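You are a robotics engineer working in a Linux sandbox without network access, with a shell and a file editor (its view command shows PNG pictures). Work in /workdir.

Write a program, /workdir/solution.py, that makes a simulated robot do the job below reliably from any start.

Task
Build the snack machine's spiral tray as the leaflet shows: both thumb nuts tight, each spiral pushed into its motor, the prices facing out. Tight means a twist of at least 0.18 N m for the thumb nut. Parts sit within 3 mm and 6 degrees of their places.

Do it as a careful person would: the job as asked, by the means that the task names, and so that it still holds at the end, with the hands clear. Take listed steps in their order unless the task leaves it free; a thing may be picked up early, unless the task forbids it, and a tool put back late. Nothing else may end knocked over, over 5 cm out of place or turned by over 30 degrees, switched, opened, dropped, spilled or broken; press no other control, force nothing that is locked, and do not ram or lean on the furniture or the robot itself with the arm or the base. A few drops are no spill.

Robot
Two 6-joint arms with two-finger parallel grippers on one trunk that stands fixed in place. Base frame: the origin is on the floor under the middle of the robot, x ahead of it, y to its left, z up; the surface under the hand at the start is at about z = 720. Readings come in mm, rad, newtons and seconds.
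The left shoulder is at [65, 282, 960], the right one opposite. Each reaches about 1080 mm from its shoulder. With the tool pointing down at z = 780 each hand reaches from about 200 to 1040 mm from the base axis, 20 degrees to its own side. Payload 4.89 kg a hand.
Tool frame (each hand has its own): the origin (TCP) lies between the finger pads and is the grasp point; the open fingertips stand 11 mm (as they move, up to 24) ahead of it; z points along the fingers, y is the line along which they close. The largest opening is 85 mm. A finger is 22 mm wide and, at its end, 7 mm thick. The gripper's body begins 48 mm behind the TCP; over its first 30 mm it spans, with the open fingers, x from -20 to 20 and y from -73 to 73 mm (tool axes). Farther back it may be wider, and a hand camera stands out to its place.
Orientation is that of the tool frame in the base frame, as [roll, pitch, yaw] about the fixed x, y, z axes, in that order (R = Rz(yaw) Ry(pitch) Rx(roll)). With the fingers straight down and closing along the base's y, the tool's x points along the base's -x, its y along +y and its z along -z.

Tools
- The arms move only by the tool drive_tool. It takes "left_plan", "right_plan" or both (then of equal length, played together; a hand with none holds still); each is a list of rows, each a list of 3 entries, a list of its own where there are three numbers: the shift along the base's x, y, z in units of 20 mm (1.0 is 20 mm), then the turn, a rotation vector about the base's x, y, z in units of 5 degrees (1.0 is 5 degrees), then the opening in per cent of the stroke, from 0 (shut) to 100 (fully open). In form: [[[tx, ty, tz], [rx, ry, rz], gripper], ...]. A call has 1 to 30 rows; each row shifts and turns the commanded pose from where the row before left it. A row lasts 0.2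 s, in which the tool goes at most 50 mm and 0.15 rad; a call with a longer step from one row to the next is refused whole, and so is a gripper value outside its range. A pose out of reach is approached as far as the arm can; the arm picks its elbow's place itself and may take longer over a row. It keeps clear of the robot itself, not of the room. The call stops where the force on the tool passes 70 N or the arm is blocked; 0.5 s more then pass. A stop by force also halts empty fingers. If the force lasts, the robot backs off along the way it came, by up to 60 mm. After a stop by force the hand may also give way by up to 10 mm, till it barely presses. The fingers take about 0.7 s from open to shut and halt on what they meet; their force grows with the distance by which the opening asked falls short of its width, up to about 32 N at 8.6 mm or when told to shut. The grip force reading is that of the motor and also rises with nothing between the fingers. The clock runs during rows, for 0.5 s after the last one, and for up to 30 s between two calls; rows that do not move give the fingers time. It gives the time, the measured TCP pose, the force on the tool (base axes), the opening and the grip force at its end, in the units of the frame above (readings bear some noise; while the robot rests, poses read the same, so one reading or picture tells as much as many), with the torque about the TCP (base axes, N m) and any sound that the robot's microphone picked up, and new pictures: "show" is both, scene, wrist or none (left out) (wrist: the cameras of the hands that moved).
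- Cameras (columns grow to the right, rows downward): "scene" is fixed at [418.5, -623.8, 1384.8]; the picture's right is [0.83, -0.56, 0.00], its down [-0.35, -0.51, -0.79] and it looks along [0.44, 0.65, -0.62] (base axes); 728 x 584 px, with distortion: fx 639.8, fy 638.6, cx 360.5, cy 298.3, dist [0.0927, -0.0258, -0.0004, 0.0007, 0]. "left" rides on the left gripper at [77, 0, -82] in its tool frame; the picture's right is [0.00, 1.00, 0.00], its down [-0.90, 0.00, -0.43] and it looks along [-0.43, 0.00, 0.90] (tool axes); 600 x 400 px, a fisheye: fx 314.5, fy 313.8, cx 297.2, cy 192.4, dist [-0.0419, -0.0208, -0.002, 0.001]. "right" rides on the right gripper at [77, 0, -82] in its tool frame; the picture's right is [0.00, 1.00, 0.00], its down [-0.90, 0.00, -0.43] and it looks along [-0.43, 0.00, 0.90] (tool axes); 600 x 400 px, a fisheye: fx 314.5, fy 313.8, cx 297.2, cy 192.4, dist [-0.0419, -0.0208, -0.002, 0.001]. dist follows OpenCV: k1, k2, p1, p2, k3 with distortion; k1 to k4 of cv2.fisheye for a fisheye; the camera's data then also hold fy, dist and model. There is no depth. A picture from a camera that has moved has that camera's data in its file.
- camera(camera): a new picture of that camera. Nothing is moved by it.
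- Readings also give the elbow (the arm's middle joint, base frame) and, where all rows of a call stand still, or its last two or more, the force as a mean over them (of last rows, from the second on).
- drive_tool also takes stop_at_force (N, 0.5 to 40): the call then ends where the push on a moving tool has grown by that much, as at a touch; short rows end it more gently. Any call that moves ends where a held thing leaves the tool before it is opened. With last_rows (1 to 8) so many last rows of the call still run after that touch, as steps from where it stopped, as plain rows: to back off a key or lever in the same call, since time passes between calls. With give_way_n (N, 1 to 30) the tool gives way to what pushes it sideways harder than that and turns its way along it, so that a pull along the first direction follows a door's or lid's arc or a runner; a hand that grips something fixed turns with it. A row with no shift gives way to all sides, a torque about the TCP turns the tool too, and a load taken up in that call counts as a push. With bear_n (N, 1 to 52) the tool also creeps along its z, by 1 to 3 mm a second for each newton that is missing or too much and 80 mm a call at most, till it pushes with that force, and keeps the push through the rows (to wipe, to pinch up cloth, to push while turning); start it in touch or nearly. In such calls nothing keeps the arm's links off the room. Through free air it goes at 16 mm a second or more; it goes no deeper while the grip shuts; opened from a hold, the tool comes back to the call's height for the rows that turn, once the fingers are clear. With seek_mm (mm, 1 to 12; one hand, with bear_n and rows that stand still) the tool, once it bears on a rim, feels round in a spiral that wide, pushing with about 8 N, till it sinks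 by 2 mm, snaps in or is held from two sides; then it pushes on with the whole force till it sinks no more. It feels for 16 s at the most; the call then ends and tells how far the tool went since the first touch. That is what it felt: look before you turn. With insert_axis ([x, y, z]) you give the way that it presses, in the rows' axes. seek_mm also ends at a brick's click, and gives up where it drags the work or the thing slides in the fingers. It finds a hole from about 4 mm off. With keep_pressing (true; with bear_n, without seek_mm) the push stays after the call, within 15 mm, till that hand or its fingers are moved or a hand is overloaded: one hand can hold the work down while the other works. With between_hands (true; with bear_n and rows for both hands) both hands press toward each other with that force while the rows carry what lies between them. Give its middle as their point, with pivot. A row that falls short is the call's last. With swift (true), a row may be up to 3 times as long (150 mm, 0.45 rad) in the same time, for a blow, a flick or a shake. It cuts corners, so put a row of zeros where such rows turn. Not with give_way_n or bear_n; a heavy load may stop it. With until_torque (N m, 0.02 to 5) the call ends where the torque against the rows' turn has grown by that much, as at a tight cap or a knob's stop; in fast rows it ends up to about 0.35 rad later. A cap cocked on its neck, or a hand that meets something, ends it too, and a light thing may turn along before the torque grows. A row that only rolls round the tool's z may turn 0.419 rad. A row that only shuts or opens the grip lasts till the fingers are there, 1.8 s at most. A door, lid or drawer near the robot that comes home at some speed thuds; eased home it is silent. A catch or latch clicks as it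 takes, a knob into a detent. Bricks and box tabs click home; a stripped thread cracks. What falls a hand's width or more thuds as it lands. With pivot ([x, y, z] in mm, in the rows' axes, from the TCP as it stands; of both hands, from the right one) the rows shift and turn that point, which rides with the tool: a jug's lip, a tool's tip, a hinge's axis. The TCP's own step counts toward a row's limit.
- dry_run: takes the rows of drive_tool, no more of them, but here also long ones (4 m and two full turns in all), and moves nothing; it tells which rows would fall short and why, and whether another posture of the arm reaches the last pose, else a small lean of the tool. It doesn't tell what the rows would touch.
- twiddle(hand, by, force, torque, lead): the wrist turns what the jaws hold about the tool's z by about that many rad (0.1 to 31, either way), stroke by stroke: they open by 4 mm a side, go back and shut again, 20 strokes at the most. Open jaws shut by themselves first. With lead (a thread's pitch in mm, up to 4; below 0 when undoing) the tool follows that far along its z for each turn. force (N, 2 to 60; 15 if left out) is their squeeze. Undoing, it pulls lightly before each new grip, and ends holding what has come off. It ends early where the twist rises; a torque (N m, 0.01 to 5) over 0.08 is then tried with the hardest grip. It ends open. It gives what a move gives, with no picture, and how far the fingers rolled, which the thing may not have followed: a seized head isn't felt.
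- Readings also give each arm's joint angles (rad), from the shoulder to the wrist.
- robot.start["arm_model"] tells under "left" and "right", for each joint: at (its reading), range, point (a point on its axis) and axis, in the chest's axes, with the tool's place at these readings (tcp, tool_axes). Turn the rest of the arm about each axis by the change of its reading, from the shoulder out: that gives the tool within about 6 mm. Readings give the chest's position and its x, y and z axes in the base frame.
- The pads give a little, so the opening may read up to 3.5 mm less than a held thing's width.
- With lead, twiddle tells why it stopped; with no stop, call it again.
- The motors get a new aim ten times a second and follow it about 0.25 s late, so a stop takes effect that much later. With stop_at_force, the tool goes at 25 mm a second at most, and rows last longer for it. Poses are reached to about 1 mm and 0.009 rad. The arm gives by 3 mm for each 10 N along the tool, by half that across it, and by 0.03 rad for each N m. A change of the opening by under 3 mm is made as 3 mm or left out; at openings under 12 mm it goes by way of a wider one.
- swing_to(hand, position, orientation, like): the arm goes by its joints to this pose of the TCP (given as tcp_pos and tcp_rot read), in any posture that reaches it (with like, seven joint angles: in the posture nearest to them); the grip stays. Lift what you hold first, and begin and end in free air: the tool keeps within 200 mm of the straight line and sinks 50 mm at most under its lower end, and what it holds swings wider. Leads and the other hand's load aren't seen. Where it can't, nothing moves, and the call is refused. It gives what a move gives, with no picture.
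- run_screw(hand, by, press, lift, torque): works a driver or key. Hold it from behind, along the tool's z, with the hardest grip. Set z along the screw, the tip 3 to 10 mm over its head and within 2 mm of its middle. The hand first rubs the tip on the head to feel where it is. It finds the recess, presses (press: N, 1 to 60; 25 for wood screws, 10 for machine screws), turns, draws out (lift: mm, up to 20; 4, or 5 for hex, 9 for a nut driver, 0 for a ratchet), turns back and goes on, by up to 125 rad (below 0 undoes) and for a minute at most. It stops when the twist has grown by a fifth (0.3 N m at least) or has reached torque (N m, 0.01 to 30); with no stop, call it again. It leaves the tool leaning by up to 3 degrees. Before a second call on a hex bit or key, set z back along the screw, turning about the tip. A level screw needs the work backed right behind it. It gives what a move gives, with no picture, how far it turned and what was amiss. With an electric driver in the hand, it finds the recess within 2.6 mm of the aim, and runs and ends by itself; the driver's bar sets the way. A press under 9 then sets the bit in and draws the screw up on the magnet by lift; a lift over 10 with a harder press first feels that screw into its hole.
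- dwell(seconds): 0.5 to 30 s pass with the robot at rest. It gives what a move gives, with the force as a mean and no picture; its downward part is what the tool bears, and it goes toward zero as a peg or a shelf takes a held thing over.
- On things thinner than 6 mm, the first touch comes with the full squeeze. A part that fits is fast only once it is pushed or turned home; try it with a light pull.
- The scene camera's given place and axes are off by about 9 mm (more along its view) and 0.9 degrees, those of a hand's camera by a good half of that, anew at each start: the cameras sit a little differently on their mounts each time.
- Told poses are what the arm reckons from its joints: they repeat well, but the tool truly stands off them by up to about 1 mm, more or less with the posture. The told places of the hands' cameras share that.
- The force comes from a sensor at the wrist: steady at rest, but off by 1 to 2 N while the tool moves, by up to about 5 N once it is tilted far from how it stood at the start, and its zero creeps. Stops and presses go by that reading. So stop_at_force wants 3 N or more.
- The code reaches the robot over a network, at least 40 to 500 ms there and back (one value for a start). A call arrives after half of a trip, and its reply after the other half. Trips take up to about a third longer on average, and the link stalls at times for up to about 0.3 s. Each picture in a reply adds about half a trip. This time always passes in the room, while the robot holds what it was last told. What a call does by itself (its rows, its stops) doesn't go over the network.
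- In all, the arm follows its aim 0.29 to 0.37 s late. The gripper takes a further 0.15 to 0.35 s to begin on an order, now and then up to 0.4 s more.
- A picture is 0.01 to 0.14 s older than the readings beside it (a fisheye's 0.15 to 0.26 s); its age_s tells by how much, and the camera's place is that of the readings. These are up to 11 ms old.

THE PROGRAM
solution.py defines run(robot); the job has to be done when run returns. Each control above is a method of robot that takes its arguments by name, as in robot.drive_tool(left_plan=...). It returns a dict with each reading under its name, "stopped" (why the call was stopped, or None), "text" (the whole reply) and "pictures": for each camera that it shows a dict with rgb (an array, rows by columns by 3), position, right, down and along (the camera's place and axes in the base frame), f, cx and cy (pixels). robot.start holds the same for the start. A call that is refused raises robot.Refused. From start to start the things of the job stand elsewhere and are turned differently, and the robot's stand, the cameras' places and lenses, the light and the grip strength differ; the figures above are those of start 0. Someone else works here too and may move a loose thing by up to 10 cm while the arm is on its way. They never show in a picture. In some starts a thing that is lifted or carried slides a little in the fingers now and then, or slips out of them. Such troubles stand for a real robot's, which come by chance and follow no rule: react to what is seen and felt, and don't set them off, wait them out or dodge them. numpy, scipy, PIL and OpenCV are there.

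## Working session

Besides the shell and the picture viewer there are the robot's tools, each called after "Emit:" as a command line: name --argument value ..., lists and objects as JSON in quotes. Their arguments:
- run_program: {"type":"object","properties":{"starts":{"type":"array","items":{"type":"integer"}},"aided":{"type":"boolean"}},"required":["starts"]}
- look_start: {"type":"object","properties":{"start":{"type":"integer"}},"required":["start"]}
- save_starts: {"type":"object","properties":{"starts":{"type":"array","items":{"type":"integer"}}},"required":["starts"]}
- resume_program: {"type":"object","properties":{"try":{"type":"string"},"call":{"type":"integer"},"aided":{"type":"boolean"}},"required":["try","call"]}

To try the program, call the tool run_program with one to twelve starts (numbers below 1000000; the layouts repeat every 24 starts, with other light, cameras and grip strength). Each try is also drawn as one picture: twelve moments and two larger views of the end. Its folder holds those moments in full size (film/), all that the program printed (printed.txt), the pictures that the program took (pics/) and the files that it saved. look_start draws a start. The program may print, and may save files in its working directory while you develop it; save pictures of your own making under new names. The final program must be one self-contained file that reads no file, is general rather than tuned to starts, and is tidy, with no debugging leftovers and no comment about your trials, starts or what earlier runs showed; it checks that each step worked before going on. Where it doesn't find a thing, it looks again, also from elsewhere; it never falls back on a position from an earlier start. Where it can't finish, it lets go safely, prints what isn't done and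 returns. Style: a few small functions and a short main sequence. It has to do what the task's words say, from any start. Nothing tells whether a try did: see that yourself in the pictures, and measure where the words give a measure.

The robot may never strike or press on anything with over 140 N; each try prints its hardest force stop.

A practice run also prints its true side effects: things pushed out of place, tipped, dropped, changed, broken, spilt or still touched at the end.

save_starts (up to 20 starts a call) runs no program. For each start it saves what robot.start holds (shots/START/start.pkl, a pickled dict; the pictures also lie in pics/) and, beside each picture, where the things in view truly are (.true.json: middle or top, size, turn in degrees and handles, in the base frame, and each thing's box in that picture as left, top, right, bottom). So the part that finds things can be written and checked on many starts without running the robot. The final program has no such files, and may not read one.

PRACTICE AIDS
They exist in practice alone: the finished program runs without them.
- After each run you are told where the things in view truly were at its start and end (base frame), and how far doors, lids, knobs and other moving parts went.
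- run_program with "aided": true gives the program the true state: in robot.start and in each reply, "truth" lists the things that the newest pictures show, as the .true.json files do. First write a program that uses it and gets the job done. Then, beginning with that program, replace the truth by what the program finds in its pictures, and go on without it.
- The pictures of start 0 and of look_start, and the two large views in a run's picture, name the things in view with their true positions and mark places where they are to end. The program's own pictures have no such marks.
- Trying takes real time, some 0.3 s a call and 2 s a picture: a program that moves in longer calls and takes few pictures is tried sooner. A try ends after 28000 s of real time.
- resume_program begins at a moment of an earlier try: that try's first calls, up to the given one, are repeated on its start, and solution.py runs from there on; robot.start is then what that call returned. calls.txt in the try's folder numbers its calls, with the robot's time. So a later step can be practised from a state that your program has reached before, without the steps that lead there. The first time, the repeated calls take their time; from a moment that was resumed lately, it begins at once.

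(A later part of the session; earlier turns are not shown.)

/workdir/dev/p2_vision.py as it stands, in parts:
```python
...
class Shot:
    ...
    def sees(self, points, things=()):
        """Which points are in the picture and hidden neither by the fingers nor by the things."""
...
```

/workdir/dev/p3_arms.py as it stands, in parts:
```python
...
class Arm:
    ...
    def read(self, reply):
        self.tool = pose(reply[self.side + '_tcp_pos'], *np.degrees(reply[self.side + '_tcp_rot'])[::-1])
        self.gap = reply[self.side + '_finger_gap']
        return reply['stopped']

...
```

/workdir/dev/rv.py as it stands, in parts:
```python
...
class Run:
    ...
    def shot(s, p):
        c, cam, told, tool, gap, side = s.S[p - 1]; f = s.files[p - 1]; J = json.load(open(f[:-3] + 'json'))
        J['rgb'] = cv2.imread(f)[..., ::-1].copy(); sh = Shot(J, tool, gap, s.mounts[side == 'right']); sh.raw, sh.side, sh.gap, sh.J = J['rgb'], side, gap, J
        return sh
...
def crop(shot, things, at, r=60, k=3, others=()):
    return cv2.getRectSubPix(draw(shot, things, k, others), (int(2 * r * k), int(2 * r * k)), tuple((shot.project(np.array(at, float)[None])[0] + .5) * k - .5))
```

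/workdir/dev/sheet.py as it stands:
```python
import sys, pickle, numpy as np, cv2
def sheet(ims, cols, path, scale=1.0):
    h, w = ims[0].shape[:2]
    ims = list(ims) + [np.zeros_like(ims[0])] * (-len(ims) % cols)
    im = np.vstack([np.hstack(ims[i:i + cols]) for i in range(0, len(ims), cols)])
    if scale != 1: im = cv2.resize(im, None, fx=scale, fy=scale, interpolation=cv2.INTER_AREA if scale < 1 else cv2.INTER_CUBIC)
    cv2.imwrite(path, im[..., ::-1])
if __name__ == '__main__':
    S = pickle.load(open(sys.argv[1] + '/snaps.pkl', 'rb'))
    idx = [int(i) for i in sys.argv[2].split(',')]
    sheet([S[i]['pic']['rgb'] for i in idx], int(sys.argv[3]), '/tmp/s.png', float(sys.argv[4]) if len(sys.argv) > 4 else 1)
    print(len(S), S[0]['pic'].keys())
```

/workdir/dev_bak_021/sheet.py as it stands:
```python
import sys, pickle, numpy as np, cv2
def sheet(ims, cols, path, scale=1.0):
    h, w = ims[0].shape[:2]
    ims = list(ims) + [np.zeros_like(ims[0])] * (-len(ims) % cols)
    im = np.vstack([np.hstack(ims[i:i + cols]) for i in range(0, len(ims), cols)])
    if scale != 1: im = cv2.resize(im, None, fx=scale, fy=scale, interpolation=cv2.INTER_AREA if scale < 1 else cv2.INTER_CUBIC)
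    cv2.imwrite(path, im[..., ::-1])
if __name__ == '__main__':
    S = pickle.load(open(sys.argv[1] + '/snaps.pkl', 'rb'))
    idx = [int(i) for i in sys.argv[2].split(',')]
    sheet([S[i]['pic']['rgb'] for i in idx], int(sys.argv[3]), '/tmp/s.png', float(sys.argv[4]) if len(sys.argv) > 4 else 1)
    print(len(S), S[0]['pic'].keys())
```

```bash
cd /workdir && sed -n '304,326p' runs/022_start38/printed.txt | cut -c1-170; sed -n '236,304p' runs/022_start9/printed.txt | grep -v "^    \| tray tra"| cut -c1-190; cat > /tmp/a.py <<'E'
exec(open('dev/rv.py').read())
R=Run('022_start38'); at=np.array([620,244,734.])
L=sorted(range(175,265),key=lambda p:norm(R.S[p-1][1][:3,3]-at))
seen=[];ims=[]
for p in L:
    c=R.S[p-1][1][:3,3]
    if any(norm(c-q)<40 for q in seen): continue
    s=R.shot(p)
    if not s.sees(at[None])[0]: continue
    seen.append(c); ims.append(crop(s,[],at,80,2.4)); print(p,c)
    if len(ims)==4: break
R=Run('022_start9'); at=np.array([724,231,761.])
for p in (213,214,215,216): ims.append(crop(R.shot(p),[],at,160,1.2))
sheet(ims,4,'/tmp/s.png')
E
python /tmp/a.py
```

```text
1560 c629 p173 examine (blue tag[ 817.4 -104.1  743.6] y2.7 up1.00, 0.60) moved [-0.4  0.7  0.4 -0.  -0.   0.4]
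1560 c629 p173 plan hop 1.3 right w5 goal[-108.   112.5   22. ] y0 tilt 0 at [-0.  -0.  23.9] 
1571 c632 p174 blue tag above 0.47 [ 0.1 -0.3  0.  -0.   0.  -0.4]
1577 c637 p174 settle [ 817.6 -104.4  789.5] err [ 0.3  0.1 -0.1 -0.  -0.3 -0.4] 
1579 c638 p174 feel [ -0.   -0.  -21.9] left -0.5 F [ 0.  -0.3  0.1] M [2. 0. 6.] gap 13.7 
1581 c639 p174 jaws gap 4.8 F [ 0.5 -0.3  0. ] 
1586 c641 p174 read stopped in row 16 (right hand): the held thing left the tool; the commanded pose is now th heard: thud 
1587 c642 p174 jaws gap 0.0 F [-0.1  0.1  0.1] 
Trouble: the right arm did not arrive (stopped in row 16 (right hand): the held thing left the tool; the commanded pose is now the measured one).
1625 c667 p185 tray tra 0.70 [ 0.3 -0.2 -0.7 -0.   0.1 -0.2]; tra 0.70 [ 0.2 -0.1 -0.7 -0.   0.1 -0.2] tray[699.4 122.1 719.3] y-2.3 up1.00
1640 c675 p189 survey 
    tray[699.4 122.1 719.3] y-2.3 up1.00
    leaflet[968.3 151.  718.4] y0.9 up1.00
    purple tag[ 861.4 -192.9  743.2] y2.6 up1.00
    orange tag[ 821.9 -194.6  743.2] y2.2 up1.00
    green tag[ 857.7 -103.   743. ] y2.8 up1.00 [11s]
1640 c675 p189 === install blue tag [-108.   112.5   22. ]
Trouble: there is no blue tag that can be brought to its place.
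1683 c698 p200 tray tra 0.67 [ 0.3 -0.1 -0.6 -0.   0.1  0. ]; tra 0.68 [ 0.3  0.  -0.8 -0.   0.1  0.1] tray[699.8 122.  719.4] y-2.2 up1.00
1711 c708 p204 survey 
    tray[699.8 122.  719.4] y-2.2 up1.00
    leaflet[968.3 151.  718.5] y0.7 up1.00
    purple tag[ 861.4 -192.8  743.2] y2.6 up1.00
1353 c490 p122 divider above 0.71 [-0.3  1.6  0.  -0.  -0.   0.1]
1360 c495 p122 settle [ 654.9 -108.3  809.8] err [-0.1  1.   0.1 -0.3  0.2  0. ] 
1362 c496 p122 feel [ -0.   -0.  -20.1] left -0.4 F [-0.8  0.6  0.5] M [ -8. -11.   2.] gap 13.2 
1364 c497 p122 jaws gap 4.0 F [-0.2  0.7  0.7] 
1370 c500 p123 sight div 0.64 [-0.  -0.4 -0.  -0.   0.  -0. ]; div 0.55 [ 5.9 -0.4 -5.8  0.   9.8  0. ]; tra 0.50 [ 2.3  0.5 -0.7 -0.   0.1  0.2]; tra 0.40 [ 4.2  1.4 -0.1 -0.   0.   0.7] 
1372 c502 p124 sight div 0.69 [-0.  -0.4  0.  -0.   0.   0. ]; div 0.51 [ 9.9 -0.1 -3.6 -0.1 15.2  0.1]; tra 0.61 [-0.4 -0.2 -0.6 -0.1  0.1 -0.2]; tra 0.43 [ 2.9  7.1 -0.2 -0.   0.  -0.1] 
1376 c505 p124 settle [727.9 155.7 814.2] err [ 0.2  0.1  0.5 -0.2  0.2 -0. ] 
1379 c506 p124 feel [ -0.   -0.  -33.5] left 22.9 F [-0.6  0.4 -0.8] M [ -6. -10.   2.] gap 4.0 
1383 c507 p124 read stopped in row 2 (left hand): it sank and bears again, or is held from two sides; the comm the left tool went since the first touch: [-1.7, -0.2, -6.8] 
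1383 c507 p124 seek [726.6 155.6 795.7] F [0.  0.8 0.7] 
1384 c509 p125 sight div 0.66 [-0.  -0.6 -0.  -0.   0.   0. ]; div 0.68 [ 1.5 -0.6  2.1 -0.   1.8  0. ]; tra 0.62 [-0.3  0.  -0.4 -0.1  0.1  0.1]; tra 0.42 [ 2.8  6.7 -0.4  0.   0.   0.2] 
1391 c514 p125 settle [728.  155.9 816.4] err [-0.4  0.4  0.1  0.4  0.3 -0.1] 
1394 c515 p125 feel [ -0.   -0.  -33.1] left 14.7 F [-0.1  0.7 -0.7] M [-8.  1.  1.] gap 4.0 
1412 c516 p125 read  the left tool went since the first touch: [-0.9, 1.1, -2.2] 
1412 c516 p125 seek [727.  156.5 794.8] F [-4.7 -2.6  7.7] 
1420 c522 p127 examine (divider[734.  158.7 762.2] y-174.9 up0.99, 0.45) moved [ 7.2  4.  10.3  4.9 -4.9 -1.1]
1430 c526 p129 examine (divider[731.4 149.5 762.5] y-174.6 up0.97, 0.49) moved [  4.2  -5.5  10.8 -13.4  -5.   -1.5]
1430 c526 p129 plan hop 3.4 left w4 goal[-12.  75.  32.] y0 tilt 20 at [ 1.9  6.7 45.4] 
1434 c528 p130 divider above 0.73 [-1.5 -0.1  0.   0.   0.   0.7]
1438 c531 p130 settle [724.7 153.2 828. ] err [ 0.1 -0.2  0.3 -0.2  0.1 -0.1] 
1440 c532 p130 feel [ -0.   -0.  -20.3] left 4.8 F [-0.1  1.   1.9] M [-13.  11.  -3.] gap 13.6 
Trouble: something is in the way of the fingers.
1503 c566 p145 survey 
1503 c566 p145 === install divider [-12.  75.  32.]
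1516 c570 p147 examine (divider[731.6 155.4 760.9] y-173.8 up0.99, 0.67) moved [-0.5 -0.2  0.6  0.   0.  -0. ]
1516 c570 p147 plan hop 1.1 left w4 goal[-12.  75.  32.] y0 tilt 1 at [-5.9  0.7 44.6] 
1525 c573 p148 divider above 0.73 [-0.2 -0.1 -0.  -0.   0.   0.2]
1532 c578 p148 settle [731.4 155.6 826. ] err [-0.2 -0.7  0.3 -0.3 -0.  -0.1] 
1534 c579 p148 feel [ -0.   -0.  -20.3] left -0.4 F [-0.2  0.  -0.1] M [ 2. -4.  2.] gap 12.4 
1536 c580 p148 jaws gap 4.0 F [-0.2 -0.3 -0.2] 
1539 c583 p149 sight div 0.65 [-0.  -1.4  0.  -0.   0.  -0.1]; div 0.55 [-1.4 -1.1 -4.3 -0.  16.  -0.2]; tra 0.61 [-0.1 -0.2 -0.6 -0.   0.1  0.1]; tra 0.36 [ 3.   2.8 -0.5  0.  -0.   0.7] 
1542 c585 p150 sight div 0.61 [-0.  -1.2  0.  -0.   0.  -0. ]; div 0.55 [-3.  -1.2  5.1 -0.   7.3 -0. ]; tra 0.57 [ 0.1  0.3 -0.3 -0.   0.   0.1]; tra 0.35 [ 3.3  0.7 -0.1 -0.  -0.  -0.1] 
1548 c590 p150 settle [733.8 156.4 823. ] err [ 0.5 -0.2 -0.4 -0.1 -0.  -0.2] 
1551 c591 p150 feel [ -0.   -0.  -32.6] left 21.5 F [-0.9 -0.6 -0.6] M [ 3. -5. -4.] gap 4.0 
1570 c592 p150 read  the left tool went since the first touch: [-0.8, -2.0, -0.5] 
1570 c592 p150 seek [732.5 154.  795.7] F [-3.7  6.1  5.3] 
1580 c598 p152 examine (divider[726.6 152.7 751.6] y-173.6 up1.00, 0.69) moved [-0.6 -1.9  0.2  0.   0.  -0.1]
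1580 c598 p152 === install divider [-12.   0.  32.]
1589 c602 p154 examine (divider[ 620.4 -113.9  753.4] y96.3 up1.00, 0.65) moved [ 0.1 -0.1 -0.3 -0.  -0.   0. ]
1589 c602 p154 plan hop 2.4 left w4 goal[-12.   0.  32.] y0 tilt 0 at [-0.   0.  39.9] 
1593 c604 p155 divider above 0.67 [-0.   1.4  0.  -0.  -0.  -0. ]
1595 c605 p155 settle [ 620.3 -112.5  813.3] err [ 0.1 -0.2 -0.  -0.   0.3 -0. ] 
1597 c606 p155 feel [ -0.  -0. -20.] left 0.3 F [-0.4  0.  -0.3] M [ 2. -1.  1.] gap 13.2 
1598 c607 p155 jaws gap 4.0 F [-0.3  0.1 -0.2] 
1605 c610 p156 sight div 0.64 [-0.  -0.4 -0.  -0.   0.  -0. ]; div 0.65 [ 0.8 -0.4  0.5 -0.  -4.3  0. ]; tra 0.63 [ 0.6  0.5 -0.4 -0.   0.1 -0.2]; tra 0.64 [ 4.9  1.  -0.1  0.  -0.  -0. ] 
1607 c612 p157 sight div 0.63 [-0.  -0.5 -0.  -0.   0.  -0. ]; div 0.71 [ 1.8 -0.5 -0.3 -0.  -2.4  0. ]; tra 0.46 [ 1.3  0.5 -0.4 -0.   0.1  0.2]; tra 0.41 [ 4.2  0.7 -0.1  0.   0.   0.4] 
1614 c617 p157 settle [720.8 230.7 818.7] err [ 0.2  0.9  0.1 -0.3  0.1 -0. ] 
1616 c618 p157 feel [ -0.   -0.  -33.1] left 22.8 F [-1.  -0.4 -1.2] M [  6. -14.   0.] gap 4.0 
1620 c619 p157 read stopped in row 2 (left hand): it sank and bears again, or is held from two sides; the comm the left tool went since the first touch: [-2.5, -0.4, -7.4] 
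1620 c619 p157 seek [719.  230.5 800. ] F [ 0.6 -0.2 -0.3] 
1628 c625 p159 examine (divider[718.3 227.3 756.1] y-178.1 up1.00, 0.38) moved [-0.  -1.9  4.2 -0.   0.  -4.5]
1638 c629 p161 examine (divider[720.5 228.4 751.9] y-174.9 up1.00, 0.41) moved [ 1.7 -1.1  0.1  0.   0.  -1.3]
1638 c629 p161 === install divider [-12. -75.  32.]
186 [704.7  249.14 926.8 ]
217 [585.94 348.7  927.89]
249 [598.29 133.22 928.08]
218 [508.54 270.69 927.99]
```

View /tmp/s.png

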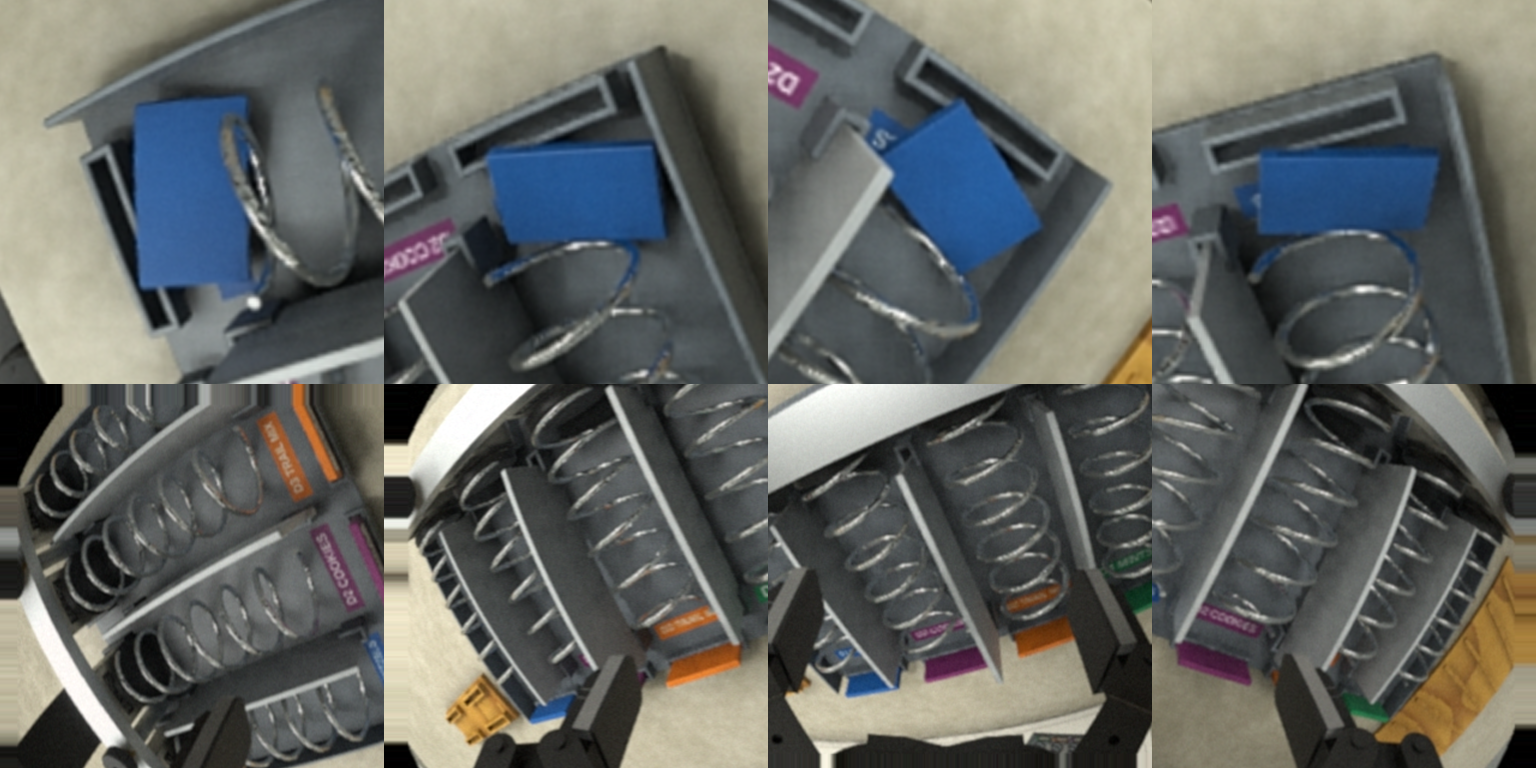

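```bash
cd /workdir; cat dev/p1_shapes.py; wc -l dev/p*.py
```

```text
"""Builds the snack machine's spiral tray with two arms and their hand cameras.

Lengths are in mm and poses are 4 x 4 matrices in the base frame. The tray's own frame has
its origin under the tray's middle, x toward the motors and y toward the blue lane. A part's
frame lies in its middle and has the tray's axes once the part is fitted.
"""
from copy import copy
from dataclasses import dataclass
from itertools import chain, islice, pairwise, product

import cv2
import numpy as np
from numpy.linalg import inv, norm
from scipy.optimize import least_squares
from scipy.spatial.transform import Rotation

# ---------------------------------------------------------------- geometry

TABLE = 720.0
X, Y, Z = AXES = np.eye(3)


def pose(at=(0, 0, 0), yaw=0.0, pitch=0.0, roll=0.0):
    """A pose from a place and three angles in degrees."""
    matrix = np.eye(4)
    matrix[:3, :3] = Rotation.from_euler('xyz', [roll, pitch, yaw], degrees=True).as_matrix()
    matrix[:3, 3] = at
    return matrix


def apply(frame, points):
    return np.asarray(points) @ frame[:3, :3].T + frame[:3, 3]


def nudged(frame, step, axes=AXES):
    """The frame shifted by step[:3] and turned about its origin by step[3:] (rad)."""
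    out = frame.copy()
    out[:3, 3] += axes @ step[:3]
    out[:3, :3] = Rotation.from_rotvec(axes @ step[3:]).as_matrix() @ frame[:3, :3]
    return out


def offset(start, end):
    """The step for which nudged(start, step) is end."""
    turn = Rotation.from_matrix(end[:3, :3] @ start[:3, :3].T).as_rotvec()
    return np.r_[end[:3, 3] - start[:3, 3], turn]


def raised(frame, height):
    return pose((0, 0, height)) @ frame


def unit(vectors):
    return vectors / (norm(vectors, axis=-1, keepdims=True) + 1e-9)


def box(x, y, z):
    """An axis-aligned box from its three ranges, as its low and high corner."""
    return np.sort(np.array([x, y, z], float)).T


def block(size, at=(0, 0, 0)):
    return np.array(at, float) + np.outer([-0.5, 0.5], size)


def corners(boxes):
    return np.array([corner for b in boxes for corner in product(*b.T)])


def skin(boxes, spacing=4.0):
    """Points spread over the faces of the boxes."""
    found = []
    for low, high in boxes:
        lines = [np.linspace(a, b, int((b - a) / spacing) + 2) for a, b in zip(low, high)]
        grid = np.stack(np.meshgrid(*lines), -1).reshape(-1, 3)
        found.append(grid[((grid == low) | (grid == high)).any(1)])
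    return np.vstack(found)


def distance(points, boxes):
    """How far the nearest of the points is from the boxes."""
    outside = np.maximum(boxes[:, :1] - points, points - boxes[:, 1:]).clip(0)
    return np.sqrt((outside ** 2).sum(-1).min(initial=np.inf))


def shaded(eye, points, boxes):
    """Which of the points the boxes hide from the eye."""
    rays = points - eye + 1e-6
    cuts = (boxes[:, :, None] - eye) / rays
    enter, leave = cuts.min(1).max(-1), cuts.max(1).min(-1)
    return ((enter < leave) & (leave > 0) & (enter < 1 - 2 / norm(rays, axis=1))).any(0)


# ---------------------------------------------------------------- what the things look like

def edge(points, tangents, face, side=None, sign=0, shift=0.0, fillet=0.0):
    """Edge samples: place, direction, the normals of the two faces that meet there, whether the
    face on the left is the lighter (1) or darker (-1) side, a sideways shift and the rounding."""
    vectors = [points, unit(tangents), face, face if side is None else side]
    columns = [np.broadcast_to(v, points.shape) for v in vectors]
    return np.column_stack(columns + [np.full(len(points), v) for v in (sign, shift, fillet)])


def line(start, end, face, side=None, spacing=4.0, **details):
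    start, end = np.array(start, float), np.array(end, float)
    count = max(3, int(norm(end - start) / spacing) - 1)
    share = np.arange(1, count + 1)[:, None] / (count + 1)
    return edge(start + share * (end - start), end - start, face, side, **details)


def oblong(middle, along, across, sign=0):
    """The outline of a rectangle with these sides that faces along x across."""
    ring = [middle + (a * along + b * across) / 2 for a, b in ((-1, -1), (1, -1), (1, 1), (-1, 1))]
    face = unit(np.cross(along, across))
    return np.vstack([line(ring[i - 1], ring[i], face, sign=sign) for i in range(4)])


def circle(middle, face, radius, sign=0, rim=False, count=16):
    """A circle on a face; a rim also shows from the side."""
    angle = np.linspace(0, 2 * np.pi, count, endpoint=False)[:, None]
    out = np.cos(angle) * Y + np.sin(angle) * np.cross(face, Y)
    return edge(middle + radius * out, np.cross(face, out), face, out if rim else None, sign)


def cuboid(size, fillet, spacing=4.0):
    half = np.diag(size / 2 - 0.29 * fillet)
    return np.vstack([line(a * half[i - 1] + b * half[i - 2] - half[i],
                           a * half[i - 1] + b * half[i - 2] + half[i],
                           a * AXES[i - 1], b * AXES[i - 2], spacing, fillet=fillet)
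                      for i, a, b in product(range(3), (-1, 1), (-1, 1))])


def moved(edges, frame):
    turned = edges[:, 3:12].reshape(-1, 3) @ frame[:3, :3].T
    return np.hstack([apply(frame, edges[:, :3]), turned.reshape(-1, 9), edges[:, 12:]])


def coil():
    """Both borders of the outer half of the spiral's wire."""
    x = np.arange(-70, 64, 1.3)
    angle = 2 * np.pi * x / 24.3
    out = -np.column_stack([0 * x, np.cos(angle), np.sin(angle)])
    points = 23 * out + np.outer(x, X)
    return np.vstack([edge(points, np.gradient(points, axis=0), out, shift=s) for s in (-1.3, 1.3)])


def patch(middle, along, across, count=4):
    """Colour samples over a rectangle: place and normal."""
    share = np.linspace(-0.5, 0.5, count)
    face = unit(np.cross(along, across))
    return np.array([np.r_[middle + a * along + b * across, face] for a, b in product(share, share)])


def sides(size, faces):
    """Colour samples over those faces of a cuboid that are given by their normals."""
    return np.vstack([patch(face * size / 2, 0.7 * np.roll(face, 1) * size,
                            0.7 * np.roll(abs(face), 2) * size) for face in faces])


def dots(samples):
    """Colour samples from edge samples."""
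    return np.hstack([samples[:, :3], samples[:, 9:12]])


UPRIGHT, ON_BACK, ON_SIDE = pose(), pose(pitch=90), pose(roll=90)
FLIPS = UPRIGHT, pose(yaw=180), pose(roll=180), pose(pitch=180)
SLIPS = -14, -7, 7, 14


@dataclass(eq=False)
class Kind:
    name: str
    size: np.ndarray
    edges: np.ndarray
    paint: list               # (colour, samples) pairs
    rests: tuple = (UPRIGHT,)  # the ways it can lie
    looks: tuple = FLIPS      # poses that are easily mistaken for each other
    slips: tuple = ()         # shifts that hardly change its looks
    twins: tuple = (UPRIGHT,)  # turns in which it fits just as well
    boxes: np.ndarray = None  # the room it takes, if not its size
    sketch: tuple = None      # level and edges to search by, if not those of its top
    yaws: tuple = (0, 180)    # the turns to search
    rack: float = 0.0         # height of its foot in its rack
    holder: float = 0.0       # how high a rack or slot hides it when upright
    bites: tuple = ()         # how far the fingers may reach down it, best first
    depth: float = 0.0        # how far it sinks into its seat

    def __post_init__(self):
        self.boxes = np.array([block(self.size)] if self.boxes is None else self.boxes)
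        self.skin = skin(self.boxes, 3 if len(self.boxes) < 4 else 4 if self.size[1] < 400 else 14)

    def half_height(self, frame):
        return 25 if self is SPIRAL else abs(frame[2, :3]) @ self.size / 2


LANES = {'blue': 112.5, 'purple': 37.5, 'orange': -37.5, 'green': -112.5}
CLIPS, STUDS = (75, 0, -75), (75, -75)
FLOOR = 6.0


def tray_kind():
    edges, paint = [], [('slate', patch(np.array([-10, 0, FLOOR]), 100 * X, 270 * Y, 8))]
    boxes = [box((-116, 115), (-156, 156), (0, FLOOR))]

    def socket(x, y, top, length, width):
        middle = np.array([x, y, top])
        edges.append(oblong(middle, (length + 5.1) * X, (width + 5.1) * Y, 1))
        edges.append(oblong(middle, length * X, width * Y, -1))
        boxes.append(block((length + 5.1, width + 5.1, top), (x, y, top / 2)))

    for colour, y in LANES.items():
        socket(95, y, 19, 29.2, 47.2)
        socket(-108, y, 16, 6.2, 53.2)
        label = np.array([-84.7, y, FLOOR])
        edges.append(oblong(label, 12 * X, 56 * Y))
        paint.append((colour, patch(label, 8 * X, 52 * Y)))
    for y, (closed, opened) in product(CLIPS, ((63.1, 48.6), (-87.1, -72.6))):
        boxes.append(box((closed, opened), (y - 5.1, y + 5.1), (0, 23)))
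        low, high = sorted((closed, opened))
        for side, sign in ((-5.1, 1), (-2.6, -1), (2.6, 1), (5.1, -1)):
            edges.append(line((low, y + side, 23), (high, y + side, 23), Z, sign=sign))
    for y in (-154.5, 154.5):
        boxes.append(block((231, 3, 28), (-0.5, y, 14)))
        edges.append(line((-112, y - 1.5 * np.sign(y), 27.5), (112, y - 1.5 * np.sign(y), 27.5), Z, spacing=8))
    for y in STUDS:
        boxes += [block((14, 14, 62), (95, y, 31)), block((6, 6, 86), (95, y, 43))]
    edges = np.vstack(edges)
    return Kind('tray', np.array([231, 312, 0]), edges[abs(edges[:, 0]) < 112], paint, looks=(UPRIGHT,),
                boxes=boxes, sketch=(FLOOR, edges), yaws=(0, 360))


def leaflet_kind():
    up, foot = np.array([0.47, 0, 0.883]), 4.5 * Z
    plan = foot + 46 * up - 103.5 * Y
    edges = [oblong(foot + 148 * up, 296 * up, 420 * Y)[::3], oblong(plan, 70 * up, 93 * Y, -1)]
    paint = [('pale', patch(foot + 50 * up - 10 * Y, 70 * up, 60 * Y)), ('print', patch(plan, 55 * up, 75 * Y))]
    boxes = [box((x, x + 10), (-210, 210), (0, 24 + x * up[2] / up[0])) for x in range(0, 140, 10)]
    return Kind('leaflet', np.array([250, 420, 0]), np.vstack(edges), paint, boxes=boxes,
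                looks=(UPRIGHT,), slips=[pose(y * Y) for y in range(-60, 61, 10)],
                sketch=(4.5, line(foot - 210 * Y, foot + 210 * Y, Z, spacing=8)), yaws=(-30, 30))


def motor_kind():
    size, socket = np.array([28, 46, 56]), np.array([-14, 0, -2.8])
    edges = [cuboid(size, 2.2), circle(socket, -X, 11, -1), circle(socket, -X, 5.4, count=8),
             oblong(np.array([-14, 0, 19.1]), 8.5 * Z, 33 * Y, -1)]
    edges += [circle(np.array([14, y, z]), X, 4.3, -1, count=8) for y in (-14.5, 14.5) for z in (-3.2, 20.2)]
    paint = [('pale', sides(size, [Y, -Y, Z, -Z])), ('red', dots(circle(socket, -X, 8.2))),
             ('pale', dots(circle(socket + 28 * X, X, 7)))]
    return Kind('motor', size, np.vstack(edges), paint, (UPRIGHT, ON_BACK, ON_SIDE), bites=(26, 16), depth=13)


def bar_kind():
    size = np.array([30, 270, 12])
    holes = [circle(y * Y + 5.5 * face, face, 3.7) for y in STUDS for face in (Z, -Z)]
    return Kind('bar', size, np.vstack([cuboid(size, 1.0, 7)] + holes), [('steel', sides(size, [Z, -Z]))],
                (UPRIGHT, ON_BACK), (UPRIGHT,), [pose(y * Y) for y in SLIPS], FLIPS, bites=(9.5,), depth=24)


def nut_kind():
    edges = [circle(7.5 * Z, Z, 13.8, rim=True, count=32), circle(7.5 * Z, Z, 3.2, count=10),
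             circle(-2.5 * Z, -Z, 13.8, rim=True, count=32)]
    paint = [dots(circle(z * Z, np.sign(z) * Z, r)) for z, r in ((7.5, 6), (7.5, 11), (-2.5, 11))]
    return Kind('nut', np.array([28, 28, 15]), np.vstack(edges), [('black', np.vstack(paint))],
                looks=FLIPS[::2], twins=[pose(yaw=a) for a in range(0, 360, 45)], yaws=(0, 1),
                bites=(11,), depth=6)


def spiral_kind():
    hub = [circle(76 * X, X, 24, rim=True, count=40), circle(70 * X, -X, 24, rim=True, count=40)]
    paint = np.vstack([dots(circle(x * X, X, 24, rim=True, count=24)) for x in (72, 74)]
                      + [dots(circle(76 * X, X, 15, count=8)), dots(circle(70 * X, -X, 12, count=8))])
    wires = np.vstack([line((x, -20, 0), (x, 20, 0), Z, spacing=8) for x in range(-70, 66, 4)])
    looks = [pose(76 * X, yaw) @ pose(-76 * X, roll=roll) for yaw in (0, -8, 8) for roll in range(0, 360, 90)]
    kind = Kind('spiral', np.array([152, 50, 50]), np.vstack([coil()] + hub), [('dark', paint)], looks=looks,
                slips=[pose(x * X, roll=360 * x / 24.3) for x in SLIPS],
                boxes=[block((152, 50, 22)), block((152, 38, 38)), block((152, 22, 50))],
                sketch=(0, wires), yaws=(0, 360), rack=6, bites=(31, 28))
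    kind.skin = np.vstack([circle(x * X, X, 25 if x < 77 else 4.5, count=40)[:, :3] for x in range(-76, 93, 4)])
    return kind


def divider_kind():
    size = np.array([144, 4, 52])
    return Kind('divider', size, cuboid(size, 0.5, 6), [('steel', sides(size, [Y, -Y, Z, -Z]))],
                (UPRIGHT, ON_SIDE), (UPRIGHT,), [pose(x * X) for x in SLIPS], FLIPS, rack=8, holder=27, bites=(14, 10), depth=17)


def tag_kind(colour):
    size, label = np.array([5, 52, 32]), np.array([-2.5, 0, 5.4])
    edges = [cuboid(size, 1.0), oblong(label, 18 * Z, 45 * Y, 1)]
    paint = [(colour, sides(size, [Y, -Y, Z, -Z])), ('label', patch(label, 12 * Z, 40 * Y)),
             (colour, patch(label + 5 * X, 40 * Y, 12 * Z))]
    return Kind(colour + ' tag', size, np.vstack(edges), paint, (UPRIGHT, ON_BACK),
                rack=8, holder=19, bites=(16, 11), depth=10)


TRAY, LEAFLET, MOTOR, BAR = tray_kind(), leaflet_kind(), motor_kind(), bar_kind()
NUT, SPIRAL, DIVIDER = nut_kind(), spiral_kind(), divider_kind()
TAGS = {colour: tag_kind(colour) for colour in LANES}


@dataclass(eq=False)
class Thing:
    kind: Kind
    pose: np.ndarray


def fingertip(gap):
    """How far the fingertips stand ahead of the TCP."""
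    return np.sqrt(57 ** 2 - (gap / 2 - 6.3) ** 2) - 33


def hand_boxes(gap):
    """The gripper with its camera, in the tool frame. The two pads come first."""
    tip, half = fingertip(gap), gap / 2
    finger = [(11, (half, half + 7), (tip - 37, tip)), (11, (half + 7, half + 13), (tip - 45, tip - 7)),
              (14, (half, half + 33), (tip - 65, tip - 42)), (19, (10, 75), (-100, tip - 65))]
    return np.array([box((-x, x), side * np.array(y), z) for x, y, z in finger for side in (1, -1)] + [
        box((-20, 20), (-30, 30), (-100, -48)), box((-56, 40), (-40, 40), (-200, -86)),
        box((40, 100), (-20, 20), (-120, -80))])

  322 dev/p1_shapes.py
  342 dev/p2_vision.py
  279 dev/p3_arms.py
  428 dev/p4_job.py
 1371 total
```

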